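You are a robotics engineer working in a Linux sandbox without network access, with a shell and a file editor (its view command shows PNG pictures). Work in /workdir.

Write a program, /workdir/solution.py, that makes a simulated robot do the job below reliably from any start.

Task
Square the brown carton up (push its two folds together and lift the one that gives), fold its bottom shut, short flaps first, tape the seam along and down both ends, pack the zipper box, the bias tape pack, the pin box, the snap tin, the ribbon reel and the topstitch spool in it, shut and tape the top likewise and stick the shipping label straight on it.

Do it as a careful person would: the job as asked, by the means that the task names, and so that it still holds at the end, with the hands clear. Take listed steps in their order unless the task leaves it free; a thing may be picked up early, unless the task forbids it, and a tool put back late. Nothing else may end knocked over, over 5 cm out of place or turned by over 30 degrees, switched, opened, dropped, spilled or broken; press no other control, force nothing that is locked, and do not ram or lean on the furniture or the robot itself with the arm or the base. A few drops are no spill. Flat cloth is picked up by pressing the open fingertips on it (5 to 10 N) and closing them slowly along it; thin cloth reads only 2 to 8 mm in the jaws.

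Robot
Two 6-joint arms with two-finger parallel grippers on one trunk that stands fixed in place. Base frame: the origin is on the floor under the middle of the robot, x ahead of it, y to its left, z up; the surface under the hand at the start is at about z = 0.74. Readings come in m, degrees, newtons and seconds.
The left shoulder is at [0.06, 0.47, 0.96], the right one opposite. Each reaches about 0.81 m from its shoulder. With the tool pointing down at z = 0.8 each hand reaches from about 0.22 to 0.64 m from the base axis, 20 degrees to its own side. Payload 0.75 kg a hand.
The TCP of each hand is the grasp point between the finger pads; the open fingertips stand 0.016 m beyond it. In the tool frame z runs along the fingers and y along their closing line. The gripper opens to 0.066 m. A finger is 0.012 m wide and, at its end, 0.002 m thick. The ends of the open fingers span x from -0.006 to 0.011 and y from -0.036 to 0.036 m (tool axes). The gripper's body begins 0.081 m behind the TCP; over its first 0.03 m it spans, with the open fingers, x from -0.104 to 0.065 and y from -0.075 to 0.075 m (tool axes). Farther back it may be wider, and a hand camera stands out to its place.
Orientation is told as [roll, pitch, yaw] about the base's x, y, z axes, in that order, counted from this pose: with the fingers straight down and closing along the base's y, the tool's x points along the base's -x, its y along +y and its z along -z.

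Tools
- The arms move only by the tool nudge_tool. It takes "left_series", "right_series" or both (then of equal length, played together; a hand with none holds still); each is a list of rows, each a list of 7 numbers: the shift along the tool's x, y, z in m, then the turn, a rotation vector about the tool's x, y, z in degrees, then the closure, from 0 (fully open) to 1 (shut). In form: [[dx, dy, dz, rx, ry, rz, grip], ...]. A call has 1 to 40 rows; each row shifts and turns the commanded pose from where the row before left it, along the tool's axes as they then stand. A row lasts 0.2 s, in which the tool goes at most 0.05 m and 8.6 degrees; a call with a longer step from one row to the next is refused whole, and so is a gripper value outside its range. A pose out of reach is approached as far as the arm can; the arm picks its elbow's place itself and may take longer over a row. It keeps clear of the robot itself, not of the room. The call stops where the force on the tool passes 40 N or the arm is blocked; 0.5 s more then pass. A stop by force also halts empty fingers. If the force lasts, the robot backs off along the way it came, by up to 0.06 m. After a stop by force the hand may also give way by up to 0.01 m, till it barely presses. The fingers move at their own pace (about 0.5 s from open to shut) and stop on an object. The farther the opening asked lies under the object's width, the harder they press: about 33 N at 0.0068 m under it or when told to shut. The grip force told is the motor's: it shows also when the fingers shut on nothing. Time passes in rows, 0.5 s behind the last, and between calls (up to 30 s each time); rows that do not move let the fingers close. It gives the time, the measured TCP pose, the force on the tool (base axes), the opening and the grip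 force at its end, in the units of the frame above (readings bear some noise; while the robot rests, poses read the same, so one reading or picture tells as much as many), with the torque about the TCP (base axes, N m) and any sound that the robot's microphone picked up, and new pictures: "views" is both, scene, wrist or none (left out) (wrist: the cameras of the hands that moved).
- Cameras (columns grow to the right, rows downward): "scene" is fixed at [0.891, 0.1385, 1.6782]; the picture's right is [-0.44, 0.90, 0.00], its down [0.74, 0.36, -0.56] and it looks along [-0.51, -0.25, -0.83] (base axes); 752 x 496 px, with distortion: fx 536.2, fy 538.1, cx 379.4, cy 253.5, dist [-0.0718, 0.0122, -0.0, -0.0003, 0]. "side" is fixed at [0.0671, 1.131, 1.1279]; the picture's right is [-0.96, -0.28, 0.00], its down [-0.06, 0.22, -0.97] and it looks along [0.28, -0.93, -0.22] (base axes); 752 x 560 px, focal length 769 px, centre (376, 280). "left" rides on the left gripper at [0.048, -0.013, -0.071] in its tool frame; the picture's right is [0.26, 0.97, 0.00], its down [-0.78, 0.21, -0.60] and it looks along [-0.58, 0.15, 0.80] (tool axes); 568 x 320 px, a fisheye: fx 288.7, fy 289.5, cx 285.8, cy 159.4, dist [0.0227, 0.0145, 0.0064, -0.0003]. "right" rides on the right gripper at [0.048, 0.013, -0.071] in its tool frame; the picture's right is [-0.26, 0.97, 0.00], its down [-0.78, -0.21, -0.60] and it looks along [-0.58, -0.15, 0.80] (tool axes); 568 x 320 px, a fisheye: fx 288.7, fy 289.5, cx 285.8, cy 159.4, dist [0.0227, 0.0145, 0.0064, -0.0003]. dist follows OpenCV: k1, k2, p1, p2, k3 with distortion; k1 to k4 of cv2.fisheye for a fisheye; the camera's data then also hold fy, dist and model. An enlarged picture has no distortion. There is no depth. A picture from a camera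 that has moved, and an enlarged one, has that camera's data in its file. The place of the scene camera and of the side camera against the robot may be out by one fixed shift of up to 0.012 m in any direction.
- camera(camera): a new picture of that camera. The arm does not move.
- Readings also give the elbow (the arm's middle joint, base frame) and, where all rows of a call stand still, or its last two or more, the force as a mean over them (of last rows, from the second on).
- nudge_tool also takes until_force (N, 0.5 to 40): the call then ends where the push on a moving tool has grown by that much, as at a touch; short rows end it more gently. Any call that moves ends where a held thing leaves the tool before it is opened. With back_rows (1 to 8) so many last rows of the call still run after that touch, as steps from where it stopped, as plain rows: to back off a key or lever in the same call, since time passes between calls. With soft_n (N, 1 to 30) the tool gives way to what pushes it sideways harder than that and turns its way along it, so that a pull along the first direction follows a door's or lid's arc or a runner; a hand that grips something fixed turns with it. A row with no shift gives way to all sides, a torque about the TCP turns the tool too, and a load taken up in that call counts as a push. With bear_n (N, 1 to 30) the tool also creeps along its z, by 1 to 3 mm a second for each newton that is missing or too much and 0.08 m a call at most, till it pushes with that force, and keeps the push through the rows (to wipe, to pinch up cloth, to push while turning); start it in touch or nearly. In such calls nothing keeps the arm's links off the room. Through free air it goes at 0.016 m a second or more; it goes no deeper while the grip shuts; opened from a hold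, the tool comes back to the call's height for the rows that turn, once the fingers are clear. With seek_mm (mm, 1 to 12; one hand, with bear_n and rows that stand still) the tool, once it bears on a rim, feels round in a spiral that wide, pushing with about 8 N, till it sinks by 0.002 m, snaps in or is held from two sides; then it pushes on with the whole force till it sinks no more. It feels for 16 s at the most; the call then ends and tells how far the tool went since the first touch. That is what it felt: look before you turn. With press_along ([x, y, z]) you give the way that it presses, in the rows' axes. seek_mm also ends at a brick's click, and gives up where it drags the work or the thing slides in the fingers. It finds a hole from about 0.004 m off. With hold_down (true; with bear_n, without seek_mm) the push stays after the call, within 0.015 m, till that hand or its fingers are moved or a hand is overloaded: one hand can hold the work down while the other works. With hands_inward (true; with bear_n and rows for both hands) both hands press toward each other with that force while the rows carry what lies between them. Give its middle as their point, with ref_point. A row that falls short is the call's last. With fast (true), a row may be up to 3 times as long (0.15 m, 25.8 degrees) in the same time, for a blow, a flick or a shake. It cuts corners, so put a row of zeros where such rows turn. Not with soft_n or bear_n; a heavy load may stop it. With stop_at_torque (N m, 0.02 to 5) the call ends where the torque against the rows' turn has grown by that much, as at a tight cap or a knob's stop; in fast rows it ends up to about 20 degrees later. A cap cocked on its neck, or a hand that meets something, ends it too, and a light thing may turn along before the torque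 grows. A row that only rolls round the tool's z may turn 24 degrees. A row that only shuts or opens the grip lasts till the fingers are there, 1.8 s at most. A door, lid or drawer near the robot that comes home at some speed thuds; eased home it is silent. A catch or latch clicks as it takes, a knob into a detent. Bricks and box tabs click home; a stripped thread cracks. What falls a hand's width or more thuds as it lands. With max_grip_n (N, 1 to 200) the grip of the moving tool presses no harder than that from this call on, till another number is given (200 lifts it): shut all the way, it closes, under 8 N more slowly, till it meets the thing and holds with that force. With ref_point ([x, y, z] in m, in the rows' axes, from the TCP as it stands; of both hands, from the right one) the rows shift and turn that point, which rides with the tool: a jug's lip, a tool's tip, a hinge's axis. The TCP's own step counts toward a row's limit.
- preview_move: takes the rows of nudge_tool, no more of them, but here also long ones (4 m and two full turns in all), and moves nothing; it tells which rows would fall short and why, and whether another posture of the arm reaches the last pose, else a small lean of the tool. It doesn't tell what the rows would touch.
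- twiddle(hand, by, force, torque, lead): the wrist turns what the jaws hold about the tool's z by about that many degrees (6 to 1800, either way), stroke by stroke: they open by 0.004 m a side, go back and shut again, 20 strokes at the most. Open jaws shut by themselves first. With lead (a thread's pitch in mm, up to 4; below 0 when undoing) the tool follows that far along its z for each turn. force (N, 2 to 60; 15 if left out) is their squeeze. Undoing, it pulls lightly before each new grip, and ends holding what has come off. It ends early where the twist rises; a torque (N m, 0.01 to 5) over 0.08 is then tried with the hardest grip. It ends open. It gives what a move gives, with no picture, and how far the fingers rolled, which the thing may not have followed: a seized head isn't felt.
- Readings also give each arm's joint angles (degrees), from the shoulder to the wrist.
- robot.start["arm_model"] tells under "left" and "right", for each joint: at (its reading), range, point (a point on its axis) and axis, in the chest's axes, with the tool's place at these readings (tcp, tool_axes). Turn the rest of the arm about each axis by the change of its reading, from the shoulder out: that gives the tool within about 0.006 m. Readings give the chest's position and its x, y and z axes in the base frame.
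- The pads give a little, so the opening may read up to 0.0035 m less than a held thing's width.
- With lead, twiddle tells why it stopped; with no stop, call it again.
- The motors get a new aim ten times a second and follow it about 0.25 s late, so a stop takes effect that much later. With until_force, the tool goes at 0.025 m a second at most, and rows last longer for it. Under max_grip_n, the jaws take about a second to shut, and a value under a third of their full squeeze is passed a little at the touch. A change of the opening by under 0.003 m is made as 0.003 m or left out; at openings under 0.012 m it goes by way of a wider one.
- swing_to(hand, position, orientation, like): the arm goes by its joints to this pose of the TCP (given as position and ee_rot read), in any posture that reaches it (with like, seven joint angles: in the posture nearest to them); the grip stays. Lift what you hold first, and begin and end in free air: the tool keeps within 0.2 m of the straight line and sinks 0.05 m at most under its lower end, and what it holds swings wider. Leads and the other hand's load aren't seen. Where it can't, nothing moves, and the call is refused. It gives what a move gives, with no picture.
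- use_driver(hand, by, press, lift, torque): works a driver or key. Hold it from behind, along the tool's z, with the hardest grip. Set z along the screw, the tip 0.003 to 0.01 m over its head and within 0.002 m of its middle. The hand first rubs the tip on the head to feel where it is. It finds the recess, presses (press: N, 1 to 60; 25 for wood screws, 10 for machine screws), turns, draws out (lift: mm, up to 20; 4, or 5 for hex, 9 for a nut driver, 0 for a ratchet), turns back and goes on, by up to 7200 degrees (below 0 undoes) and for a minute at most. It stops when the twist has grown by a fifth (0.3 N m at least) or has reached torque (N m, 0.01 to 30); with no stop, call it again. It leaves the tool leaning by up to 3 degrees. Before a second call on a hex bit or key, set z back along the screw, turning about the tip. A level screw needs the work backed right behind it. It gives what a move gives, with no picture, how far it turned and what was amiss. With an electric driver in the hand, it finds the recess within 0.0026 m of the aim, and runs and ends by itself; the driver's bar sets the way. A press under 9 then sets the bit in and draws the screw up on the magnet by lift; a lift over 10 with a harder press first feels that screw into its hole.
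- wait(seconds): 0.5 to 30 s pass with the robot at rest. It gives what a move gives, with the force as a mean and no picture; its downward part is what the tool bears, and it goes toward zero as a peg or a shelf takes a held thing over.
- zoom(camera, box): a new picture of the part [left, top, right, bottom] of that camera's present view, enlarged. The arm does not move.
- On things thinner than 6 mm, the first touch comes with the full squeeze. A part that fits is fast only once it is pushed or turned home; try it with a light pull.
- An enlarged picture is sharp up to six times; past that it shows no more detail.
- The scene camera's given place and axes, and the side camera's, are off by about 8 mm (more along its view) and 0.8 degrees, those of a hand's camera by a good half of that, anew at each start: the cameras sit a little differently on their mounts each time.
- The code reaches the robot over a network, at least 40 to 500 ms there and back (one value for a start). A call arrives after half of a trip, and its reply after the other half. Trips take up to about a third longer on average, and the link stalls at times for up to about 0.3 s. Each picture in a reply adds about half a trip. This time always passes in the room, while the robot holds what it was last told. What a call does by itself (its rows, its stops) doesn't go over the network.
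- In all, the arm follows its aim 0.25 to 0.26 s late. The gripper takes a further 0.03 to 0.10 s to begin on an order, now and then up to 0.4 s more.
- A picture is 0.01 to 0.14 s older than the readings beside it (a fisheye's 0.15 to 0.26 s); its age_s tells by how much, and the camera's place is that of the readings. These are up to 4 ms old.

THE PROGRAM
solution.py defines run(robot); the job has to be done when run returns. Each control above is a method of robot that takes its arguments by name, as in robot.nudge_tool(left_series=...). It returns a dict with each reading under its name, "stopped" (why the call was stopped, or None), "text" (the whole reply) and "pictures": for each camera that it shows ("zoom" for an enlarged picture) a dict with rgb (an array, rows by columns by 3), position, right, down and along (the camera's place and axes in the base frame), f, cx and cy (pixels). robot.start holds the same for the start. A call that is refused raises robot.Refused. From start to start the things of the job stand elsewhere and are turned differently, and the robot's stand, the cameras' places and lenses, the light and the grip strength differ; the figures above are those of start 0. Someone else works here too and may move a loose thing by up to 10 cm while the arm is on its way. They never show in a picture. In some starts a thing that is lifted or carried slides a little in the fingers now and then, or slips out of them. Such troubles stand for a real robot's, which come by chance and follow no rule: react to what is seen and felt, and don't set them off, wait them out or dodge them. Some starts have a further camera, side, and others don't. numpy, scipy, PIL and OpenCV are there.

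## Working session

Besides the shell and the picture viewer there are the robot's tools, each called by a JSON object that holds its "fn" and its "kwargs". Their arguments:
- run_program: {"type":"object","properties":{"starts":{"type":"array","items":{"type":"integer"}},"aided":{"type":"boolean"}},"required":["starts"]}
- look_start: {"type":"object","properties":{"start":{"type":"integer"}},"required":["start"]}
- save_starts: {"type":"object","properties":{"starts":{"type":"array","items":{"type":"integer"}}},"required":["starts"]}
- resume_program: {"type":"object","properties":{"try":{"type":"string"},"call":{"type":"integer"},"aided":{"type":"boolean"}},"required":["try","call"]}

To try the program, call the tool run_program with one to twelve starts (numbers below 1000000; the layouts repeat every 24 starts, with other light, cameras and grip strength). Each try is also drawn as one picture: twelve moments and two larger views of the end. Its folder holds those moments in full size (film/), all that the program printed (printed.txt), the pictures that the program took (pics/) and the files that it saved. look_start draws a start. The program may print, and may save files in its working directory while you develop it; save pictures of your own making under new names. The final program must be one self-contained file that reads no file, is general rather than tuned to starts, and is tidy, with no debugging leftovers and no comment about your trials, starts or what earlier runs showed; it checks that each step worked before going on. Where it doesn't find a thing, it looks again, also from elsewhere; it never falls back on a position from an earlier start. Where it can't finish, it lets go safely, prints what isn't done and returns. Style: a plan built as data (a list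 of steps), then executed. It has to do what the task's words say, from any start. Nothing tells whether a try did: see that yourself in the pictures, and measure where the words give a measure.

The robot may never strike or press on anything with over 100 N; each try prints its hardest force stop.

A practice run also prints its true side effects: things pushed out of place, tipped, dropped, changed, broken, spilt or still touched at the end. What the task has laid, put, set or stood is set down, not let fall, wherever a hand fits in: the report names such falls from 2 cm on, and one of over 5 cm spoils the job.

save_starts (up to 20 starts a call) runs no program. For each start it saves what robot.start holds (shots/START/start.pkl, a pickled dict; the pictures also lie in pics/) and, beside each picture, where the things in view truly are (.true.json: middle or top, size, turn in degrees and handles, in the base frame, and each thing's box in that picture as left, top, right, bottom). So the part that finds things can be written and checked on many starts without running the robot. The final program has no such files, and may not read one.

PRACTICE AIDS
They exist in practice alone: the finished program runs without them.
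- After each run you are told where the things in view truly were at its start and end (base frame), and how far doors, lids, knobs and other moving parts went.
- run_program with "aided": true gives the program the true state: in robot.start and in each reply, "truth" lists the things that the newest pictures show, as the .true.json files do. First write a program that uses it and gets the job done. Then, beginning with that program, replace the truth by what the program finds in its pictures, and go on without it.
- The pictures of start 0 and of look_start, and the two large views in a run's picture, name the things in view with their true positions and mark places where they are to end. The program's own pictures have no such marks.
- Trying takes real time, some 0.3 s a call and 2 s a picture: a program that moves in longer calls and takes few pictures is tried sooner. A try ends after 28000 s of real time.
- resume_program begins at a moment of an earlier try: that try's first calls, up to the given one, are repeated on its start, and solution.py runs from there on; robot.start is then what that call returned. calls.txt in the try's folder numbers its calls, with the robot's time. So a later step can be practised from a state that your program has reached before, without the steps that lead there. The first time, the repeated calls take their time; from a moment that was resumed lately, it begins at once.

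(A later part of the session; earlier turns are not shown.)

{"fn": "run_program", "kwargs": {"starts": [16,6,2,13,9,20], "aided": true}}

```text
start 16: the program ran to its end; ended at 321 s after 186 calls; force stops 1, the hardest at 44 N; side effects: parcel back bottom is still touched; parcel gun is still touched; picture: runs/073_start16/film.png
truly, at the start (base frame, m): brown carton middle [0.427, -0.105, 0.742], turned -90.0 degrees; zipper box middle [0.305, 0.235, 0.754], turned 124.0 degrees; brown carton inside top [0.382, -0.105, 0.828], turned -90.0 degrees; bias tape pack middle [0.389, 0.175, 0.751], turned -91.0 degrees; pin box middle [0.49, 0.212, 0.752], turned -66.0 degrees; snap tin middle [0.406, 0.286, 0.755], turned 78.0 degrees; ribbon reel middle [0.502, 0.046, 0.754], turned 25.0 degrees; topstitch spool middle [0.629, 0.062, 0.768], turned 169.0 degrees; shipping label middle [0.622, 0.16, 0.815], turned -90.0 degrees; brown carton left bottom flap middle [0.337, -0.07, 0.749], turned to 0.0 degrees (shut 90.0, open 0.0); brown carton front bottom flap middle [0.333, -0.105, 0.742], turned to 0.0 degrees (shut 90.0, open 0.0); brown carton left wall middle [0.427, -0.07, 0.749], turned to 2.0 degrees (shut 90.0, open 0.0); brown carton back bottom flap middle [0.333, -0.275, 0.752], turned to 0.0 degrees (shut 90.0, open 0.0); brown carton back wall middle [0.427, -0.275, 0.752], turned to 178.0 degrees (shut 90.0, open 0.0); brown carton left top flap middle [0.517, -0.07, 0.749], turned to 0.0 degrees (shut 90.0, open 0.0); brown carton front top flap middle [0.521, -0.105, 0.742], turned to 0.0 degrees (shut 90.0, open 0.0)
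truly, at the end (base frame, m): brown carton middle [0.428, -0.22, 0.876], turned -15.0 degrees; zipper box middle [0.305, 0.235, 0.754], turned 124.0 degrees; bias tape pack middle [0.36, 0.53, 0.751], turned 1.0 degrees; pin box middle [0.49, 0.212, 0.752], turned -66.0 degrees; snap tin middle [0.406, 0.286, 0.755], turned 78.0 degrees; ribbon reel middle [0.362, 0.617, 0.754], turned 71.0 degrees; topstitch spool middle [0.343, 0.69, 0.768], turned -97.0 degrees; shipping label middle [0.622, 0.16, 0.815], turned -90.0 degrees; brown carton back bottom flap middle [0.468, -0.081, 0.959], turned to 42.6 degrees (shut 90.0, open 0.0); red tape gun middle [0.668, -0.195, 1.03], turned 168.0 degrees; brown carton left bottom flap middle [0.375, -0.117, 0.926], turned to 85.8 degrees (shut 90.0, open 0.0); brown carton front bottom flap middle [0.431, -0.208, 0.969], turned to 15.6 degrees (shut 90.0, open 0.0); brown carton right bottom flap middle [0.528, -0.155, 0.924], turned to 88.1 degrees (shut 90.0, open 0.0); brown carton back wall middle [0.476, -0.053, 0.876], turned to 91.4 degrees (shut 90.0, open 0.0); brown carton left wall middle [0.334, -0.105, 0.876], turned to 88.6 degrees (shut 90.0, open 0.0); brown carton right wall middle [0.57, -0.167, 0.876], turned to 88.6 degrees (shut 90.0, open 0.0)
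truly, parts that move: brown carton left bottom flap turns from 90 (shut) to 0 (open) degrees: 0 at the start, -17.6 to 146 on the way, 85.8 at the end; brown carton front bottom flap turns from 90 (shut) to 0 (open) degrees: 0 at the start, -2.9 to 29.5 on the way, 15.6 at the end; brown carton left wall turns from 90 (shut) to 0 (open) degrees: 2 at the start, 2 to 135 on the way, 88.6 at the end; brown carton back bottom flap turns from 90 (shut) to 0 (open) degrees: 0 at the start, -1.5 to 57.6 on the way, 42.6 at the end; brown carton back wall turns from 90 (shut) to 0 (open) degrees: 178 at the start, 45 to 178 on the way, 91.4 at the end; brown carton left top flap turns from 90 (shut) to 0 (open) degrees: 0 at the start, 0 to 0 on the way, -0 at the end; brown carton front top flap turns from 90 (shut) to 0 (open) degrees: 0 at the start, 0 to 0.6 on the way, 0.6 at the end; brown carton back top flap turns from 90 (shut) to 0 (open) degrees: 0 at the start, 0 to 0.7 on the way, 0.4 at the end
== tape_seam [] call 183 t=315
core.Setback: the right arm does not reach [ 0.745 -0.209  1.084]

start 6: the program ran to its end; ended at 527 s after 309 calls; force stops 3, the hardest at 47 N; side effects: parcel gun is still touched; parcel back bottom is still touched; picture: runs/073_start6/film.png
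truly, at the start (base frame, m): brown carton middle [0.527, -0.271, 0.742], turned -104.0 degrees; zipper box middle [0.307, 0.157, 0.754], turned -79.0 degrees; brown carton inside top [0.484, -0.26, 0.828], turned -104.0 degrees; bias tape pack middle [0.447, -0.003, 0.751], turned -88.0 degrees; pin box middle [0.341, -0.079, 0.752], turned -105.0 degrees; snap tin middle [0.611, 0.186, 0.755], turned -180.0 degrees; ribbon reel middle [0.588, -0.08, 0.754], turned -69.0 degrees; topstitch spool middle [0.364, 0.025, 0.768], turned -103.0 degrees; shipping label middle [0.552, 0.083, 0.815], turned -91.0 degrees; brown carton front bottom flap middle [0.436, -0.248, 0.742], turned to 0.0 degrees (shut 90.0, open 0.0); brown carton back bottom flap middle [0.395, -0.413, 0.752], turned to 0.0 degrees (shut 90.0, open 0.0); brown carton left bottom flap middle [0.448, -0.215, 0.749], turned to 0.0 degrees (shut 90.0, open 0.0); brown carton back wall middle [0.486, -0.436, 0.752], turned to 178.0 degrees (shut 90.0, open 0.0); brown carton left wall middle [0.536, -0.237, 0.749], turned to 2.0 degrees (shut 90.0, open 0.0); label feeder middle [0.578, 0.082, 0.777], turned -91.0 degrees; brown carton front top flap middle [0.618, -0.294, 0.742], turned to 0.0 degrees (shut 90.0, open 0.0)
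truly, at the end (base frame, m): brown carton middle [0.469, -0.191, 0.876], turned -16.0 degrees; zipper box middle [0.36, 0.614, 0.754], turned 3.0 degrees; brown carton inside top [0.494, -0.108, 0.921], turned -16.0 degrees; bias tape pack middle [0.355, 0.696, 0.751], turned 1.0 degrees; pin box middle [0.444, 0.537, 0.752], turned 2.0 degrees; snap tin middle [0.618, 0.207, 0.755], turned -170.0 degrees; ribbon reel middle [0.455, 0.613, 0.754], turned 4.0 degrees; topstitch spool middle [0.363, 0.533, 0.768], turned -45.0 degrees; shipping label middle [0.569, 0.128, 0.815], turned -101.0 degrees; brown carton back bottom flap middle [0.582, -0.057, 0.97], turned to -3.6 degrees (shut 90.0, open 0.0); red tape gun middle [0.514, -0.574, 0.998], turned 85.0 degrees; brown carton back wall middle [0.582, -0.059, 0.876], turned to 114.6 degrees (shut 90.0, open 0.0); brown carton left bottom flap middle [0.416, -0.096, 0.965], turned to 11.8 degrees (shut 90.0, open 0.0); brown carton right bottom flap middle [0.635, -0.154, 0.965], turned to 13.1 degrees (shut 90.0, open 0.0); brown carton left wall middle [0.409, -0.09, 0.876], turned to 65.4 degrees (shut 90.0, open 0.0); brown carton front bottom flap middle [0.469, -0.193, 0.97], turned to -3.0 degrees (shut 90.0, open 0.0)
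truly, parts that move: brown carton front bottom flap turns from 90 (shut) to 0 (open) degrees: 0 at the start, -5.2 to 0.3 on the way, -3 at the end; brown carton back bottom flap turns from 90 (shut) to 0 (open) degrees: 0 at the start, -12.1 to 0 on the way, -3.6 at the end; brown carton left bottom flap turns from 90 (shut) to 0 (open) degrees: 0 at the start, -15.8 to 46.2 on the way, 11.8 at the end; brown carton back wall turns from 90 (shut) to 0 (open) degrees: 178 at the start, 45 to 178 on the way, 114.6 at the end; brown carton left wall turns from 90 (shut) to 0 (open) degrees: 2 at the start, 2 to 94.2 on the way, 65.4 at the end; brown carton front top flap turns from 90 (shut) to 0 (open) degrees: 0 at the start, -10 to 0.9 on the way, -6.5 at the end; brown carton left top flap turns from 90 (shut) to 0 (open) degrees: 0 at the start, 0 to 0.2 on the way, 0.2 at the end; brown carton right bottom flap turns from 90 (shut) to 0 (open) degrees: -0 at the start, -2.5 to 56.3 on the way, 13.1 at the end
== tape_seam [] call 309 t=527
core.Setback: the right arm does not reach [ 0.723 -0.171  1.118]

start 2: the program ran to its end; ended at 287 s after 193 calls; force stops 0; side effects: order ribbon was dropped, not set down; ribbon reel was let fall 11 cm into its place; picture: runs/073_start2/film.png
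truly, at the start (base frame, m): brown carton middle [0.455, -0.216, 0.742], turned -72.0 degrees; zipper box middle [0.33, 0.227, 0.754], turned -79.0 degrees; brown carton inside top [0.413, -0.229, 0.828], turned -72.0 degrees; bias tape pack middle [0.377, 0.045, 0.751], turned -110.0 degrees; pin box middle [0.291, 0.013, 0.752], turned -98.0 degrees; snap tin middle [0.521, 0.231, 0.755], turned -124.0 degrees; ribbon reel middle [0.48, 0.065, 0.754], turned 91.0 degrees; topstitch spool middle [0.438, 0.164, 0.768], turned 23.0 degrees; shipping label middle [0.587, 0.105, 0.815], turned -90.0 degrees; label feeder middle [0.613, 0.105, 0.777], turned -90.0 degrees; brown carton left bottom flap middle [0.359, -0.21, 0.749], turned to 0.0 degrees (shut 90.0, open 0.0); brown carton front bottom flap middle [0.366, -0.245, 0.742], turned to 0.0 degrees (shut 90.0, open 0.0); brown carton left top flap middle [0.53, -0.154, 0.749], turned to 0.0 degrees (shut 90.0, open 0.0); brown carton left wall middle [0.444, -0.182, 0.749], turned to 2.0 degrees (shut 90.0, open 0.0); brown carton front top flap middle [0.544, -0.187, 0.742], turned to 0.0 degrees (shut 90.0, open 0.0)
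truly, at the end (base frame, m): brown carton middle [0.455, -0.216, 0.742], turned -72.0 degrees; zipper box middle [0.369, 0.686, 0.754], turned 0.0 degrees; brown carton inside top [0.413, -0.229, 0.828], turned -72.0 degrees; bias tape pack middle [0.368, 0.529, 0.751], turned 3.0 degrees; pin box middle [0.373, 0.607, 0.752], turned 3.0 degrees; snap tin middle [0.528, 0.254, 0.755], turned -129.0 degrees; ribbon reel middle [0.519, 0.563, 0.766], turned 37.0 degrees; topstitch spool middle [0.437, 0.164, 0.768], turned 23.0 degrees; shipping label middle [0.587, 0.105, 0.815], turned -90.0 degrees; brown carton left bottom flap middle [0.359, -0.21, 0.749], turned to 0.0 degrees (shut 90.0, open 0.0); brown carton front bottom flap middle [0.366, -0.245, 0.742], turned to 0.0 degrees (shut 90.0, open 0.0); brown carton left wall middle [0.444, -0.182, 0.749], turned to 2.0 degrees (shut 90.0, open 0.0); brown carton back bottom flap middle [0.418, -0.406, 0.752], turned to 0.0 degrees (shut 90.0, open 0.0); brown carton left top flap middle [0.53, -0.154, 0.749], turned to 0.0 degrees (shut 90.0, open 0.0); brown carton front top flap middle [0.544, -0.187, 0.742], turned to 0.0 degrees (shut 90.0, open 0.0); brown carton back wall middle [0.508, -0.377, 0.752], turned to 178.0 degrees (shut 90.0, open 0.0)
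truly, parts that move: brown carton left bottom flap turns from 90 (shut) to 0 (open) degrees: 0 at the start, 0 to 0 on the way, 0 at the end; brown carton front bottom flap turns from 90 (shut) to 0 (open) degrees: 0 at the start, 0 to 0 on the way, 0 at the end; brown carton left top flap turns from 90 (shut) to 0 (open) degrees: 0 at the start, 0 to 0 on the way, 0 at the end; brown carton left wall turns from 90 (shut) to 0 (open) degrees: 2 at the start, 2 to 2 on the way, 2 at the end; brown carton front top flap turns from 90 (shut) to 0 (open) degrees: 0 at the start, 0 to 0 on the way, 0 at the end; brown carton back bottom flap turns from 90 (shut) to 0 (open) degrees: 0 at the start, 0 to 0 on the way, 0 at the end; brown carton back wall turns from 90 (shut) to 0 (open) degrees: 178 at the start, 178 to 178 on the way, 178 at the end; brown carton right bottom flap turns from 90 (shut) to 0 (open) degrees: -0 at the start, -0 to -0 on the way, -0 at the end
== clear_table [] call 11 t=9
core.Setback: the ribbon reel slipped from the fingers

start 13: the program ran to its end; ended at 543 s after 276 calls; force stops 4, the hardest at 47 N; side effects: parcel is still touched; picture: runs/073_start13/film.png
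truly, at the start (base frame, m): brown carton middle [0.427, -0.105, 0.742], turned -90.0 degrees; zipper box middle [0.32, 0.267, 0.754], turned -178.0 degrees; brown carton inside top [0.382, -0.105, 0.828], turned -90.0 degrees; bias tape pack middle [0.525, 0.079, 0.751], turned -141.0 degrees; pin box middle [0.312, 0.096, 0.752], turned -130.0 degrees; snap tin middle [0.418, 0.177, 0.755], turned -104.0 degrees; ribbon reel middle [0.597, 0.264, 0.754], turned 5.0 degrees; topstitch spool middle [0.498, 0.281, 0.768], turned 180.0 degrees; shipping label middle [0.622, 0.16, 0.815], turned -90.0 degrees; brown carton left bottom flap middle [0.337, -0.07, 0.749], turned to 0.0 degrees (shut 90.0, open 0.0); brown carton front bottom flap middle [0.333, -0.105, 0.742], turned to 0.0 degrees (shut 90.0, open 0.0); brown carton left wall middle [0.427, -0.07, 0.749], turned to 2.0 degrees (shut 90.0, open 0.0); brown carton back bottom flap middle [0.333, -0.275, 0.752], turned to 0.0 degrees (shut 90.0, open 0.0); brown carton left top flap middle [0.517, -0.07, 0.749], turned to 0.0 degrees (shut 90.0, open 0.0); brown carton back wall middle [0.427, -0.275, 0.752], turned to 178.0 degrees (shut 90.0, open 0.0); brown carton front top flap middle [0.521, -0.105, 0.742], turned to 0.0 degrees (shut 90.0, open 0.0)
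truly, at the end (base frame, m): brown carton middle [0.167, -0.162, 0.849], turned -90.0 degrees; zipper box middle [0.32, 0.267, 0.754], turned -178.0 degrees; brown carton inside top [0.216, -0.161, 0.934], turned -90.0 degrees; bias tape pack middle [0.355, 0.604, 0.751], turned 179.0 degrees; pin box middle [0.364, 0.526, 0.752], turned -2.0 degrees; snap tin middle [0.418, 0.177, 0.755], turned -104.0 degrees; ribbon reel middle [0.597, 0.264, 0.754], turned 5.0 degrees; topstitch spool middle [0.498, 0.281, 0.768], turned 180.0 degrees; shipping label middle [0.622, 0.16, 0.815], turned -90.0 degrees; brown carton back bottom flap middle [0.262, -0.183, 1.021], turned to -0.8 degrees (shut 90.0, open 0.0); brown carton right bottom flap middle [0.195, -0.278, 0.97], turned to 22.8 degrees (shut 90.0, open 0.0); brown carton back wall middle [0.312, -0.183, 0.942], turned to 97.7 degrees (shut 90.0, open 0.0); brown carton left bottom flap middle [0.19, -0.062, 0.969], turned to 15.4 degrees (shut 90.0, open 0.0); brown carton right wall middle [0.24, -0.294, 0.896], turned to 82.3 degrees (shut 90.0, open 0.0); brown carton left wall middle [0.239, -0.05, 0.896], turned to 82.3 degrees (shut 90.0, open 0.0); brown carton back top flap middle [0.362, -0.183, 0.862], turned to 1.2 degrees (shut 90.0, open 0.0)
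truly, parts that move: brown carton left bottom flap turns from 90 (shut) to 0 (open) degrees: 0 at the start, -17 to 44.4 on the way, 15.4 at the end; brown carton front bottom flap turns from 90 (shut) to 0 (open) degrees: 0 at the start, -12.2 to 1.6 on the way, -1.3 at the end; brown carton left wall turns from 90 (shut) to 0 (open) degrees: 2 at the start, 2 to 105 on the way, 82.3 at the end; brown carton back bottom flap turns from 90 (shut) to 0 (open) degrees: 0 at the start, -10.3 to 2.4 on the way, -0.8 at the end; brown carton left top flap turns from 90 (shut) to 0 (open) degrees: 0 at the start, 0 to 1.4 on the way, 1.3 at the end; brown carton back wall turns from 90 (shut) to 0 (open) degrees: 178 at the start, 45 to 178 on the way, 97.7 at the end; brown carton front top flap turns from 90 (shut) to 0 (open) degrees: 0 at the start, -15.7 to 4.3 on the way, -3.7 at the end; brown carton back top flap turns from 90 (shut) to 0 (open) degrees: 0 at the start, -1.2 to 3.3 on the way, 1.2 at the end
== turn_over [] call 271 t=534
core.Setback: carton lost

start 9: the program ran to its end; ended at 259 s after 152 calls; force stops 0; side effects: none; picture: runs/073_start9/film.png
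truly, at the start (base frame, m): brown carton middle [0.36, -0.215, 0.742], turned -87.0 degrees; zipper box middle [0.346, 0.177, 0.754], turned 9.0 degrees; brown carton inside top [0.315, -0.217, 0.828], turned -87.0 degrees; bias tape pack middle [0.425, -0.002, 0.751], turned 94.0 degrees; pin box middle [0.3, -0.043, 0.752], turned 5.0 degrees; snap tin middle [0.66, -0.155, 0.755], turned -163.0 degrees; ribbon reel middle [0.312, 0.075, 0.754], turned 93.0 degrees; topstitch spool middle [0.507, 0.176, 0.768], turned 10.0 degrees; shipping label middle [0.594, 0.139, 0.815], turned -86.0 degrees; brown carton back top flap middle [0.463, -0.38, 0.752], turned to 0.0 degrees (shut 90.0, open 0.0); brown carton back wall middle [0.369, -0.385, 0.752], turned to 178.0 degrees (shut 90.0, open 0.0); brown carton back bottom flap middle [0.275, -0.39, 0.752], turned to 0.0 degrees (shut 90.0, open 0.0); brown carton front top flap middle [0.454, -0.21, 0.742], turned to 0.0 degrees (shut 90.0, open 0.0); brown carton left top flap middle [0.448, -0.175, 0.749], turned to 0.0 degrees (shut 90.0, open 0.0); brown carton left wall middle [0.358, -0.18, 0.749], turned to 2.0 degrees (shut 90.0, open 0.0); brown carton front bottom flap middle [0.266, -0.22, 0.742], turned to 0.0 degrees (shut 90.0, open 0.0)
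truly, at the end (base frame, m): brown carton middle [0.559, 0.015, 0.742], turned -104.0 degrees; zipper box middle [0.357, 0.611, 0.754], turned 2.0 degrees; brown carton inside top [0.516, 0.026, 0.828], turned -104.0 degrees; bias tape pack middle [0.362, 0.695, 0.751], turned -177.0 degrees; pin box middle [0.454, 0.531, 0.752], turned 2.0 degrees; snap tin middle [0.449, 0.61, 0.755], turned -71.0 degrees; ribbon reel middle [0.359, 0.531, 0.754], turned 151.0 degrees; topstitch spool middle [0.507, 0.176, 0.768], turned 10.0 degrees; shipping label middle [0.607, 0.194, 0.815], turned -104.0 degrees; brown carton front bottom flap middle [0.468, 0.038, 0.742], turned to 0.0 degrees (shut 90.0, open 0.0); brown carton left bottom flap middle [0.481, 0.071, 0.749], turned to 0.1 degrees (shut 90.0, open 0.0); brown carton back bottom flap middle [0.427, -0.127, 0.752], turned to -0.9 degrees (shut 90.0, open 0.0); brown carton right bottom flap middle [0.422, -0.162, 0.746], turned to 1.2 degrees (shut 90.0, open 0.0); brown carton left wall middle [0.568, 0.049, 0.749], turned to 2.0 degrees (shut 90.0, open 0.0); brown carton back wall middle [0.517, -0.15, 0.752], turned to 178.0 degrees (shut 90.0, open 0.0); brown carton left top flap middle [0.655, 0.027, 0.749], turned to -0.8 degrees (shut 90.0, open 0.0)
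truly, parts that move: brown carton back top flap turns from 90 (shut) to 0 (open) degrees: 0 at the start, 0 to 0 on the way, 0 at the end; brown carton back wall turns from 90 (shut) to 0 (open) degrees: 178 at the start, 177.9 to 178 on the way, 178 at the end; brown carton back bottom flap turns from 90 (shut) to 0 (open) degrees: 0 at the start, -0.9 to 0 on the way, -0.9 at the end; brown carton front top flap turns from 90 (shut) to 0 (open) degrees: 0 at the start, 0 to 0.8 on the way, 0.8 at the end; brown carton left top flap turns from 90 (shut) to 0 (open) degrees: 0 at the start, -0.8 to 0 on the way, -0.8 at the end; brown carton left wall turns from 90 (shut) to 0 (open) degrees: 2 at the start, 2 to 2.1 on the way, 2 at the end; brown carton front bottom flap turns from 90 (shut) to 0 (open) degrees: 0 at the start, 0 to 0 on the way, 0 at the end; brown carton left bottom flap turns from 90 (shut) to 0 (open) degrees: 0 at the start, 0 to 0.1 on the way, 0.1 at the end
== square_up [] call 113 t=194
core.Setback: the right arm does not reach [0.576 0.1   0.841]

start 20: the program ran to its end; ended at 1010 s after 620 calls; force stops 0; side effects: order topstitch on the floor; picture: runs/073_start20/film.png
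truly, at the start (base frame, m): brown carton middle [0.432, -0.118, 0.742], turned -82.0 degrees; zipper box middle [0.307, 0.26, 0.754], turned 80.0 degrees; brown carton inside top [0.388, -0.125, 0.828], turned -82.0 degrees; bias tape pack middle [0.627, 0.292, 0.751], turned -32.0 degrees; pin box middle [0.388, 0.079, 0.752], turned -75.0 degrees; snap tin middle [0.298, 0.08, 0.755], turned 29.0 degrees; ribbon reel middle [0.414, 0.239, 0.754], turned -37.0 degrees; topstitch spool middle [0.51, 0.091, 0.768], turned -63.0 degrees; shipping label middle [0.622, 0.145, 0.815], turned -81.0 degrees; brown carton left bottom flap middle [0.338, -0.097, 0.749], turned to 0.0 degrees (shut 90.0, open 0.0); brown carton front bottom flap middle [0.34, -0.132, 0.742], turned to 0.0 degrees (shut 90.0, open 0.0); brown carton left wall middle [0.427, -0.084, 0.749], turned to 2.0 degrees (shut 90.0, open 0.0); brown carton back bottom flap middle [0.364, -0.3, 0.752], turned to 0.0 degrees (shut 90.0, open 0.0); brown carton left top flap middle [0.516, -0.071, 0.749], turned to 0.0 degrees (shut 90.0, open 0.0); brown carton front top flap middle [0.525, -0.105, 0.742], turned to 0.0 degrees (shut 90.0, open 0.0); brown carton back wall middle [0.457, -0.286, 0.752], turned to 178.0 degrees (shut 90.0, open 0.0)
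truly, at the end (base frame, m): brown carton middle [0.345, -0.101, 0.792], turned -21.0 degrees; zipper box middle [0.258, -0.173, 0.769], turned -79.0 degrees; brown carton inside top [0.314, -0.182, 0.748], turned -21.0 degrees; bias tape pack middle [0.361, -0.21, 0.758], turned 70.0 degrees; pin box middle [0.319, -0.177, 0.774], turned 57.0 degrees; snap tin middle [0.357, 0.529, 0.755], turned 82.0 degrees; ribbon reel middle [0.339, -0.136, 0.757], turned 84.0 degrees; topstitch spool middle [-0.02, 0.869, 0.019], turned -97.0 degrees; shipping label middle [0.622, 0.145, 0.815], turned -81.0 degrees; brown carton back top flap middle [0.277, -0.294, 0.873], turned to -45.2 degrees (shut 90.0, open 0.0); brown carton right top flap middle [0.43, -0.227, 0.882], turned to 0.8 degrees (shut 90.0, open 0.0); brown carton back wall middle [0.288, -0.265, 0.792], turned to 92.2 degrees (shut 90.0, open 0.0); brown carton left top flap middle [0.233, -0.15, 0.869], turned to 47.1 degrees (shut 90.0, open 0.0); brown carton right wall middle [0.43, -0.227, 0.792], turned to 87.8 degrees (shut 90.0, open 0.0); brown carton back bottom flap middle [0.304, -0.225, 0.742], turned to 90.0 degrees (shut 90.0, open 0.0); brown carton front top flap middle [0.357, -0.071, 0.871], turned to -49.9 degrees (shut 90.0, open 0.0)
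truly, parts that move: brown carton left bottom flap turns from 90 (shut) to 0 (open) degrees: 0 at the start, -20.2 to 150.3 on the way, 89.8 at the end; brown carton front bottom flap turns from 90 (shut) to 0 (open) degrees: 0 at the start, -2.2 to 90.3 on the way, 90 at the end; brown carton left wall turns from 90 (shut) to 0 (open) degrees: 2 at the start, 2 to 94.4 on the way, 87.8 at the end; brown carton back bottom flap turns from 90 (shut) to 0 (open) degrees: 0 at the start, -1.5 to 90.3 on the way, 90 at the end; brown carton left top flap turns from 90 (shut) to 0 (open) degrees: 0 at the start, 0 to 89.6 on the way, 47.1 at the end; brown carton front top flap turns from 90 (shut) to 0 (open) degrees: 0 at the start, -91 to 1.4 on the way, -49.9 at the end; brown carton back wall turns from 90 (shut) to 0 (open) degrees: 178 at the start, 45 to 178 on the way, 92.2 at the end; brown carton right bottom flap turns from 90 (shut) to 0 (open) degrees: -0 at the start, -0 to 159.8 on the way, 89.8 at the end
== pack ['topstitch spool'] call 504 t=829
core.Setback: the topstitch spool could not be picked up
```

```bash
cd /workdir; W=150 dev/L 073_start16 square_up take_gun | head -40; echo ------6; W=150 dev/L 073_start6 square_up crease | head -50
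```

```text
== square_up [] call 64 t=101
   [71] T carton(481,-103,742 yaw -103.0 tilt 0)  bb=0 bt=0 fb=0 lb=0 lt=0 lw=2
   [78] T carton(492,-124,742 yaw -102.0 tilt 0)  bb=0 bt=0 fb=0 lb=0 lt=0 lw=2
[89]floor 0.0010 height 0.007 landed 0.0026 l p=381,-99,745 e=4,-9,21 r=-2,-1,0 F=-5,7,14 w=0
[89] r p=399,-404,882 e=-1,-1,-2 r=0,0,0 F=-1,0,1 w=66
   [89] T carton(506,-136,742 yaw -105.0 tilt 0)   bb=0 bt=0 fb=0 lb=0 lw=2
[95]lifted l p=383,-99,745 e=6,-10,21 r=-2,-1,0 F=-4,7,12 w=0
[95] r p=411,-364,802 e=-1,-2,-4 r=0,0,0 F=3,-4,-4 w=66
   [95] T carton(508,-137,742 yaw -104.0 tilt 0)   bb=0 bt=0 fb=0 lb=0 lw=15
[98]far l p=392,-95,745 e=14,-5,21 r=-2,-1,1 F=1,6,13 w=0
[98] r p=487,-110,876 e=6,-6,15 r=1,-1,0 F=-10,-15,16 w=66
   [98] T carton(520,-122,742 yaw -100.0 tilt 0)  bb=0 bt=0 fb=0 rb=0 rt=0 rw=135
   [106] T carton(509,-116,742 yaw -100.0 tilt 0)  bb=0 bt=0 lb=0 lw=72 rb=0 rw=72
== stand_up [] call 106 t=169
[111]flaps l p=381,0,842 e=0,0,0 r=0,0,0 F=-1,4,1 w=66
[111] r p=338,-242,842 e=0,0,0 r=0,0,0 F=0,0,1 w=66
   [111] T carton(509,-116,742 yaw -100.0 tilt 0)  bb=0 fb=0 lb=0 lw=72 rb=0 rw=72
[114]pinched l p=437,-13,836 e=1,-2,1 r=0,0,0 F=-2,2,2 w=3
[114] r p=395,-250,835 e=1,1,0 r=1,0,0 F=2,5,0 w=4
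   [114] T carton(506,-143,744 yaw -101.0 tilt 2)  bb=0 fb=2 lb=1 lw=92 rb=-4 rw=92
== fold_short_flaps [] call 119 t=195
   [123] T carton(371,-195,876 yaw -43.0 tilt 90)  bb=0 fb=1 lb=-4 lw=88 rb=18 rw=88
   carton open 430,-131,740 -43.0 
== crease_short_flaps [] call 127 t=216
   [131] T carton(375,-197,876 yaw -41.0 tilt 90)  bb=-1 fb=0 lb=54 lw=87 rb=54 rw=87
   carton short folded 432,-131,740 -41.0 
[136]shut l p=305,236,1035 e=-1,2,-1 r=0,0,0 F=2,-2,1 w=66
[136] r p=530,-199,881 e=1,2,-9 r=0,1,0 F=-3,-2,3 w=22
   [136] T carton(373,-183,877 yaw -44.0 tilt 90)  bb=1 bt=0 fb=-2 rb=159 rt=0 rw=85
[142]shut l p=305,237,1035 e=-1,2,-1 r=0,0,0 F=2,-2,1 w=66
[142] r p=352,-43,894 e=2,1,4 r=0,0,0 F=-2,-3,2 w=24
   [142] T carton(367,-176,876 yaw -43.0 tilt 90)  bb=1 fb=-1 ft=0 lb=146 lt=0 lw=87
== fold_long_flaps [0] call 144 t=248
   [148] T carton(362,-172,876 yaw -44.0 tilt 90)  bb=1 fb=-1 lb=80 lt=0 lw=87 rb=87 rw=87
   carton creased 422,-109,740 -44.0 
[154]pinched l p=481,-62,986 e=-4,-1,-2 r=0,0,0 F=-5,6,-2 w=0
[154] r p=385,-224,970 e=0,0,3 r=1,0,0 F=3,4,3 w=2
   [154] T carton(374,-206,876 yaw -43.0 tilt 89)  bb=1 fb=-1 lb=80 lw=87 rb=87 rw=87
   STOP 160 stopped in row 9 (left hand): the force on the tool passed its limit at 44 N 
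   [163] T carton(385,-225,876 yaw -38.0 tilt 90)  bb=27 fb=17 lb=84 lw=89 rb=87 rw=89
------6
== square_up [] call 152 t=249
   [159] T carton(492,-210,742 yaw -113.0 tilt 0)  bb=0 bt=0 fb=0 lb=0 lw=2
   [166] T carton(488,-222,742 yaw -116.0 tilt 0)  bb=0 bt=0 fb=0 lb=0 lw=2
   [173] T carton(480,-214,742 yaw -112.0 tilt 0)  bb=0 bt=0 fb=0 lb=0 lw=2
[186]floor 0.0028 height 0.007 landed 0.0020 l p=376,-168,746 e=3,-8,20 r=-2,-1,0 F=-3,6,10 w=0
[186] r p=337,-472,883 e=-1,0,-2 r=0,0,0 F=0,0,2 w=66
   [186] T carton(493,-227,742 yaw -115.0 tilt 0)  bb=0 bt=0 fb=0 lb=0 lt=0 lw=2
   STOP 193 stopped in row 1 (right hand): the force on the tool passed its limit at 40 N 
[195]lifted l p=377,-169,747 e=4,-9,20 r=-2,-1,-1 F=1,0,4 w=0
[195] r p=361,-436,797 e=1,-2,-1 r=-1,0,0 F=2,-4,-5 w=66
   [195] T carton(496,-220,743 yaw -115.0 tilt 1)   bb=0 bt=0 fb=0 lb=0 lw=15
[198]far l p=377,-169,747 e=4,-9,21 r=-2,-1,0 F=0,-1,0 w=0
[198] r p=484,-192,883 e=11,0,31 r=1,-4,0 F=-12,-12,25 w=66
   [198] T carton(533,-110,742 yaw -104.0 tilt 0)  bb=0 bt=0 fb=0 rb=0 rt=0 rw=94
   [206] T carton(528,-103,742 yaw -106.0 tilt 0)  bb=0 bt=0 fb=0 lb=0 lw=28 rb=0 rw=28
[218]floor 0.0057 height 0.005 landed 0.0018 l p=420,-70,749 e=4,-10,20 r=-1,-2,0 F=-6,6,14 w=0
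[218] r p=422,-363,945 e=-1,-1,-2 r=0,0,0 F=0,1,1 w=66
   [218] T carton(536,-113,742 yaw -107.0 tilt 0)  bb=0 fb=0 lb=0 lw=27 rb=0 rw=27
[220]lifted l p=421,-71,749 e=5,-10,20 r=-2,-1,0 F=-4,6,13 w=0
[220] r p=436,-307,846 e=-2,1,0 r=0,0,0 F=-1,1,-3 w=66
   [220] T carton(537,-113,742 yaw -107.0 tilt 0)  bb=0 fb=0 lb=0 rb=0 rt=0 rw=38
   STOP 221 stopped in row 13 (right hand): the force on the tool passed its limit at 45 N 
[223]far l p=427,-72,758 e=11,-11,29 r=-2,-2,0 F=-1,-1,4 w=0
[223] r p=526,-97,881 e=0,0,0 r=0,0,0 F=-4,-4,4 w=66
   [223] T carton(548,-103,754 yaw -102.0 tilt 3)  bb=-1 bt=0 fb=-3 rb=0 rt=0 rw=135
   [231] T carton(536,-91,742 yaw -106.0 tilt 0)  bb=-1 bt=0 lb=1 lw=76 rb=0 rw=76
== stand_up [] call 231 t=374
[236]flaps l p=423,45,845 e=0,0,0 r=0,0,0 F=-1,4,2 w=66
[236] r p=355,-190,849 e=0,0,0 r=0,0,0 F=0,1,2 w=66
   [236] T carton(536,-91,742 yaw -106.0 tilt 0)  bb=-1 fb=0 lb=1 lw=76 rb=0 rw=76
[239]pinched l p=466,13,838 e=-11,-16,2 r=0,0,-2 F=-4,-4,3 w=3
[239] r p=410,-192,840 e=0,14,5 r=1,-1,2 F=2,7,1 w=3
   [239] T carton(518,-123,745 yaw -105.0 tilt 2)  bb=-1 fb=0 lb=-6 lw=91 rb=0 rw=91
== fold_short_flaps [] call 244 t=401
   [248] T carton(364,-204,876 yaw -45.0 tilt 90)  bb=-1 fb=0 lb=-4 lw=87 rb=15 rw=87
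   carton open 426,-142,740 -45.0 
== crease_short_flaps [] call 252 t=422
```

```bash
cd /workdir; echo ------13; W=150 dev/L 073_start13 square_up crease | tail -22; echo ------9; W=150 dev/L 073_start9 square_up | head -30; echo ---2;  W=150 dev/L 073_start2 clear | head -40
```

```text
------13
   [71] T carton(491,-120,742 yaw -103.0 tilt 0)  bb=0 bt=0 fb=0 lb=0 lw=2 rb=0
[84]floor 0.0005 height 0.007 landed 0.0023 l p=382,-91,744 e=5,-8,20 r=-1,-1,0 F=-5,8,15 w=0
[84] r p=393,-399,883 e=-1,0,-3 r=0,0,0 F=0,0,1 w=66
   [84] T carton(509,-135,742 yaw -108.0 tilt 0)   bb=0 fb=0 lb=0 lw=2 rb=0
[92]lifted l p=384,-92,744 e=7,-9,20 r=-2,-1,0 F=-4,5,15 w=0
[92] r p=407,-357,796 e=0,-1,-4 r=0,1,0 F=3,-4,-4 w=66
   [92] T carton(512,-135,742 yaw -107.0 tilt 0)  bb=0 bt=0 fb=0 lb=0 lw=17 rb=0
[95]far l p=396,-86,744 e=19,-3,20 r=-2,-2,1 F=2,6,13 w=0
[95] r p=492,-105,874 e=12,-6,20 r=1,-2,-1 F=-10,-15,18 w=65
   [95] T carton(526,-116,742 yaw -102.0 tilt 0)  bb=0 bt=0 fb=0 rb=0 rt=0 rw=135
   [103] T carton(487,-104,742 yaw -113.0 tilt 0)  bb=-1 bt=0 lb=0 lw=76 rb=0 rw=76
== stand_up [] call 103 t=194
[108]flaps l p=389,46,842 e=0,0,0 r=0,0,0 F=-1,3,2 w=66
[108] r p=295,-178,845 e=0,0,0 r=0,0,0 F=0,-2,2 w=66
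   [108] T carton(487,-104,742 yaw -113.0 tilt 0)  bb=-1 fb=0 lb=0 lw=76 rb=0 rw=76
[111]pinched l p=450,25,838 e=7,4,3 r=0,-1,1 F=1,6,3 w=3
[111] r p=349,-204,836 e=1,0,1 r=1,0,-1 F=-2,-6,2 w=5
   [111] T carton(484,-125,743 yaw -113.0 tilt 2)  bb=-1 fb=1 lb=2 lw=84 rb=3 rw=84
== fold_short_flaps [] call 116 t=227
   [120] T carton(369,-196,876 yaw -44.0 tilt 90)  bb=-1 fb=1 lb=-4 lt=0 lw=87 rb=17
   carton open 429,-133,740 -44.0 
== crease_short_flaps [] call 124 t=251
------9
== square_up [] call 113 t=194
   [120] T carton(499,-153,742 yaw -97.0 tilt 0)  bb=0 bt=0 fb=0 lb=0 lt=0 lw=2
[133]floor 0.0021 height 0.007 landed -0.0005 l p=381,-137,743 e=-1,-8,18 r=-1,-1,-1 F=-11,19,20 w=0
[133] r p=429,-438,880 e=-1,0,-2 r=0,0,0 F=0,1,0 w=66
   [133] T carton(518,-157,742 yaw -104.0 tilt 0)   bb=0 bt=0 fb=0 lb=0 lw=2
[141]lifted l p=381,-138,743 e=0,-9,18 r=-1,-1,-1 F=-12,16,20 w=0
[141] r p=441,-396,798 e=1,1,-1 r=0,0,0 F=3,0,-4 w=66
   [141] T carton(522,-144,752 yaw -105.0 tilt 5)   bb=0 bt=0 fb=0 lb=0 lw=2
[144]far l p=382,-138,743 e=0,-9,18 r=-1,-1,-1 F=-10,13,18 w=0
[144] r p=497,-144,857 e=11,-11,2 r=-1,-1,-1 F=-7,-16,5 w=66
   [144] T carton(556,28,784 yaw -103.0 tilt 21)  bb=0 bt=0 fb=0 rb=0 rt=0 rw=2
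   [152] T carton(559,15,742 yaw -104.0 tilt 0)  bb=0 fb=0 ft=0 lb=0 lt=0 lw=2 rb=1
Traceback (most recent call last):
  File "/workdir/dev/core.py", line 199, in move
    self.add_rows(rows, {side: self.arms[side].command(*between(starts[side], ends[side], step / count))
                               ~~~~~~~~~~~~~~~~~~~~~~~^^^^^^^^^^^^^^^^^^^^^^^^^^^^^^^^^^^^^^^^^^^^^^^^^^
  File "/workdir/dev/core.py", line 148, in command
    q = self.solve(p, R, self.goal_q)
  File "/workdir/dev/core.py", line 144, in solve
    raise Setback(f'the {self.side} arm does not reach {np.round(p, 3)}')
core.Setback: the right arm does not reach [0.576 0.1   0.841]
---2
== clear_table [] call 11 t=9
   item bias tape pack 377,45,751 off 0,0,0 yaw -110.0 tilt 0
      shut 0.0490
   item pin box 291,13,752 off 0,0,0 yaw -98.0 tilt 0
      shut 0.0453
   item ribbon reel 480,65,754 off 0,0,0 yaw 91.0 tilt 0
      shut 0.0520
      missed 0.0363
   item ribbon reel 484,68,754 off 4,3,0 yaw 95.0 tilt 0
      shut 0.0283
      missed 0.0283
   item ribbon reel 487,77,766 off 3,9,0 yaw 163.0 tilt 90
      shut 0.0290
      missed 0.0290
   item ribbon reel 487,84,766 off 0,7,0 yaw 171.0 tilt 90
      shut 0.0283
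      missed 0.0283
   item ribbon reel 488,93,766 off 1,9,0 yaw 174.0 tilt 90
      shut 0.0278
      missed 0.0278
   item ribbon reel 482,102,766 off -6,9,0 yaw -161.0 tilt 90
      shut 0.0285
      missed 0.0285
   SETBACK the ribbon reel could not be picked up
   item ribbon reel 483,110,766 off 1,8,0 yaw -176.0 tilt 90
      shut 0.0278
      missed 0.0278
   item ribbon reel 485,117,766 off 2,7,0 yaw 169.0 tilt 90
      shut 0.0278
      missed 0.0278
   item ribbon reel 486,126,766 off 1,9,0 yaw 171.0 tilt 90
      shut 0.0281
      missed 0.0281
   item ribbon reel 488,136,766 off 2,10,0 yaw 170.0 tilt 90
      shut 0.0281
      missed 0.0281
   item ribbon reel 489,143,766 off 1,7,0 yaw 170.0 tilt 90
      shut 0.0281
      missed 0.0281
   item ribbon reel 491,149,766 off 2,6,0 yaw 161.0 tilt 90
```

```bash
cd /workdir; echo; W=150 dev/L 073_start6 fold_short fold_long | head -20;  W=150 dev/L 073_start13 fold_short fold_long | head -20
```

```text
== fold_short_flaps [] call 244 t=401
   [248] T carton(364,-204,876 yaw -45.0 tilt 90)  bb=-1 fb=0 lb=-4 lw=87 rb=15 rw=87
   carton open 426,-142,740 -45.0 
== crease_short_flaps [] call 252 t=422
   [256] T carton(400,-245,876 yaw -41.0 tilt 90)  bb=-1 fb=0 ft=0 lb=1 lw=83 rb=30 rw=83
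   carton short folded 457,-179,740 -41.0 
[261]shut l p=304,235,1037 e=-1,2,-1 r=0,0,0 F=2,-2,0 w=66
[261] r p=560,-252,893 e=5,-4,3 r=0,-1,-1 F=-4,-3,6 w=60
   [261] T carton(420,-259,893 yaw -42.0 tilt 89)  bb=-1 bt=1 fb=0 rb=55 rt=0 rw=86
[267]shut l p=304,235,1038 e=-1,3,0 r=0,0,0 F=1,0,0 w=66
[267] r p=371,-78,917 e=-4,14,27 r=4,-1,-1 F=-4,2,25 w=23
   [267] T carton(384,-226,899 yaw -42.0 tilt 92)  bb=-2 fb=-1 ft=0 lb=28 lt=0 lw=82
== fold_long_flaps [0] call 269 t=452
== fold_short_flaps [] call 116 t=227
   [120] T carton(369,-196,876 yaw -44.0 tilt 90)  bb=-1 fb=1 lb=-4 lt=0 lw=87 rb=17
   carton open 429,-133,740 -44.0 
== crease_short_flaps [] call 124 t=251
   [128] T carton(404,-235,876 yaw -42.0 tilt 90)  bb=-1 fb=0 ft=3 lb=6 lt=0 lw=83 rb=30
   carton short folded 462,-170,740 -42.0 
[133]shut l p=304,237,1035 e=-1,3,-2 r=0,0,0 F=2,-1,0 w=66
[133] r p=561,-242,892 e=2,-1,2 r=0,-1,0 F=-5,-2,6 w=64
   [133] T carton(421,-242,889 yaw -44.0 tilt 90)  bb=-1 bt=2 fb=0 rb=57 rt=0 rw=86
   STOP 138 stopped in row 8 (right hand): the held thing left the tool; the commanded pose is now the measured one
[140]shut l p=304,237,1036 e=-1,3,-2 r=0,0,0 F=0,-1,0 w=66
[140] r p=383,-82,894 e=1,0,4 r=0,0,0 F=4,4,1 w=22
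   [140] T carton(437,-232,917 yaw -32.0 tilt 93)  bb=-1 fb=-1 ft=3 lb=24 lt=0 lw=83
== fold_long_flaps [0] call 142 t=290
```

```bash
cd /workdir; W=200 dev/L 073_start20 fold_short | grep -v 'dab\|NOTE.*rip' | head -90
```

```text
== fold_short_flaps [] call 150 t=230
   [154] T carton(366,-209,876 yaw -44.0 tilt 90)  bb=-1 fb=0 lb=-6 lw=88 rb=18 rw=88
   carton open 426,-146,740 -44.0 
== crease_short_flaps [] call 158 t=250
   [162] T carton(374,-218,876 yaw -42.0 tilt 90)  bb=-1 fb=0 lb=58 lw=87 rb=54 rw=87
   carton short folded 432,-153,740 -42.0 
   STOP 166 stopped in row 7 (right hand): the held thing left the tool; the commanded pose is now the measured one
[168]shut l p=305,235,1037 e=-1,2,-2 r=0,0,0 F=0,-1,1 w=66
[168] r p=529,-226,900 e=0,-1,10 r=0,-1,-1 F=5,2,-1 w=22
   [168] T carton(374,-220,877 yaw -44.0 tilt 90)  bb=0 bt=1 fb=-1 rb=146 rt=0 rw=88
   STOP 173 stopped in row 7 (right hand): the held thing left the tool; the commanded pose is now the measured one
[175]shut l p=306,236,1036 e=-1,2,-3 r=0,0,0 F=0,0,-1 w=66
[175] r p=352,-64,892 e=0,1,2 r=0,0,0 F=1,3,3 w=22
   [175] T carton(367,-212,876 yaw -43.0 tilt 90)  bb=0 bt=0 fb=-1 lb=149 lt=0 lw=87
== fold_long_flaps [0] call 177 t=286
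   [181] T carton(362,-207,876 yaw -43.0 tilt 90)  bb=0 fb=-1 lb=91 lt=0 lw=87 rb=86
   carton creased 421,-143,740 -43.0 
[187]pinched l p=487,-60,985 e=2,2,-3 r=0,0,0 F=-6,5,-2 w=0
[187] r p=384,-221,972 e=-1,3,5 r=1,0,0 F=-4,0,3 w=2
   [187] T carton(369,-208,877 yaw -43.0 tilt 90)  bb=0 fb=0 lb=85 lw=87 rb=86 rw=87
   [196] T carton(369,-215,876 yaw -42.0 tilt 90)  bb=90 fb=90 lb=90 lw=87 rb=90 rw=87
   carton both held 427,-150,740 -42.0 
   [203] T carton(365,-219,876 yaw -42.0 tilt 90)  bb=89 fb=90 lb=90 lt=0 lw=87 rb=90
   carton held 423,-154,740 -42.0 
== take_gun [] call 203 t=322
   gun [0.456, -0.546, 0.769] 10.0 0
[211]over gun l p=402,-130,933 e=4,-6,28 r=-3,-2,1 F=1,0,16 w=66
[211] r p=410,-571,810 e=0,0,0 r=0,0,0 F=1,-2,1 w=66
   [211] T carton(365,-219,876 yaw -42.0 tilt 90)   bb=89 fb=90 lb=90 lw=87 rb=90
== tape_seam [] call 216 t=353
   [219] hover: read 114,1,33 true 124,-4,19
      gun: roller 550,-272,888 in tool 195,17,-7 turn -3,1,-4 w -64,-77,-2 phi 40
   [250] half: read 31,2,12 true 29,-5,12
   [254] end: read -122,-1,-2 true -134,-8,-4
   NOTE 282 heard: snap
== return_gun [] call 283 t=437
   gun [0.459, -0.538, 0.769] 13.0 0
== turn_over [] call 292 t=467
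   [297] T carton(369,-214,876 yaw -42.0 tilt 90)  bb=90 fb=90 lb=90 lt=0 lw=87 rb=90
   carton taped 427,-149,740 -42.0 
[302]before l p=386,9,776 e=0,0,0 r=0,0,0 F=-1,3,2 w=50
[302] r p=559,-187,828 e=1,-1,0 r=0,0,0 F=9,2,-2 w=0
   [302] T carton(363,-208,876 yaw -40.0 tilt 90)  bt=1 lt=0 lw=87 rb=90 rt=0 rw=87
[305]in l p=422,-26,772 e=-3,1,-5 r=1,0,0 F=-5,6,2 w=50
[305] r p=558,-186,829 e=6,-5,1 r=0,-1,-1 F=9,-1,0 w=0
   [305] T carton(356,-238,875 yaw -35.0 tilt 78)  bt=1 lt=26 lw=87 rb=90 rt=4 rw=87
[307]pinch l p=425,-24,771 e=0,2,-6 r=1,0,0 F=-4,5,1 w=2
[307] r p=557,-185,830 e=5,-4,2 r=0,-1,-1 F=8,-2,0 w=0
   [307] T carton(347,-217,900 yaw -43.0 tilt 87)  bt=2 lt=26 lw=87 rb=90 rt=4 rw=87
   [316] T carton(354,-221,742 yaw -47.0 tilt 0)  bb=90 bt=0 lb=90 lt=11 rb=90 rw=87
   carton lying 386,-191,740 -47.0 
[321]pinch l p=395,-108,925 e=2,-3,9 r=-1,1,0 F=-2,3,6 w=3
[321] r p=307,-276,1097 e=0,0,3 r=0,0,0 F=2,0,0 w=66
   [321] T carton(352,-269,743 yaw -52.0 tilt 1)  bb=90 bt=1 ft=1 lb=90 lt=13 lw=87
[323]down l p=329,-168,901 e=-2,-2,3 r=0,-1,0 F=-2,7,1 w=2
[323] r p=307,-276,1098 e=0,0,4 r=0,-1,0 F=1,0,0 w=66
   [323] T carton(520,-145,792 yaw -50.0 tilt 90)  bb=90 bt=0 ft=1 lb=90 lt=12 lw=87
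== spread_long_flaps [] call 325 t=529
   [329] T carton(529,-143,792 yaw -52.0 tilt 90)  bb=90 bt=0 ft=1 lt=12 lw=87 rt=1
   carton open 460,-197,740 -52.0 
   [339] T carton(490,-85,792 yaw -44.0 tilt 90)  bt=0 ft=1 lb=89 lt=12 lw=87 rt=1
   carton open 430,-148,740 -44.0 
   [349] T carton(490,-84,792 yaw -43.0 tilt 90)  bt=0 ft=1 lb=89 lt=12 lw=87 rt=1
   carton open 431,-148,740 -43.0 
   [363] T carton(489,-88,792 yaw -45.0 tilt 90)  bt=-46 ft=-45 lt=12 lw=87 rt=1 rw=87
   carton spread 427,-150,740 -45.0 
== pack ['ribbon reel'] call 364 t=601
   item ribbon reel 414,239,754 off 0,0,0 yaw -37.0 tilt 0
      shut 0.0510
   item ribbon reel 334,62,754 off -1,-7,0 yaw 41.0 tilt 0
      shut 0.0516
   [395] T carton(490,-86,792 yaw -45.0 tilt 90)  bt=-46 ft=-45 lt=12 lw=87 rt=1 rw=87
   carton packing 428,-148,740 -45.0 rib(0,46,18 t0)
== pack ['bias tape pack'] call 395 t=648
   item bias tape pack 627,292,751 off 0,0,0 yaw -32.0 tilt 0
      shut 0.0491
   STOP 403 stopped in row 3 (left hand): the held thing left the tool; the commanded pose is now the measured one
      missed 0.0402
   item bias tape pack 626,293,751 off -1,1,0 yaw -33.0 tilt 0
      shut 0.0491
   item bias tape pack 334,60,751 off -1,-9,0 yaw 42.0 tilt 0
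      shut 0.0494
   STOP 425 stopped in row 3 (right hand): the held thing left the tool; the commanded pose is now the measured one
      missed 0.0294
   item bias tape pack 340,60,751 off 6,0,0 yaw 47.0 tilt 0
      shut 0.0494
   [443] T carton(437,-41,792 yaw -47.0 tilt 90)  bt=-45 ft=-44 lt=47 rb=89 rt=0 rw=87
   carton packing 373,-100,740 -47.0 bia(44,-28,18 t0) rib(-2,44,18 t0)
== pack ['pin box'] call 443 t=722
   item pin box 355,609,752 off -5,-1,0 yaw -2.0 tilt 0
```

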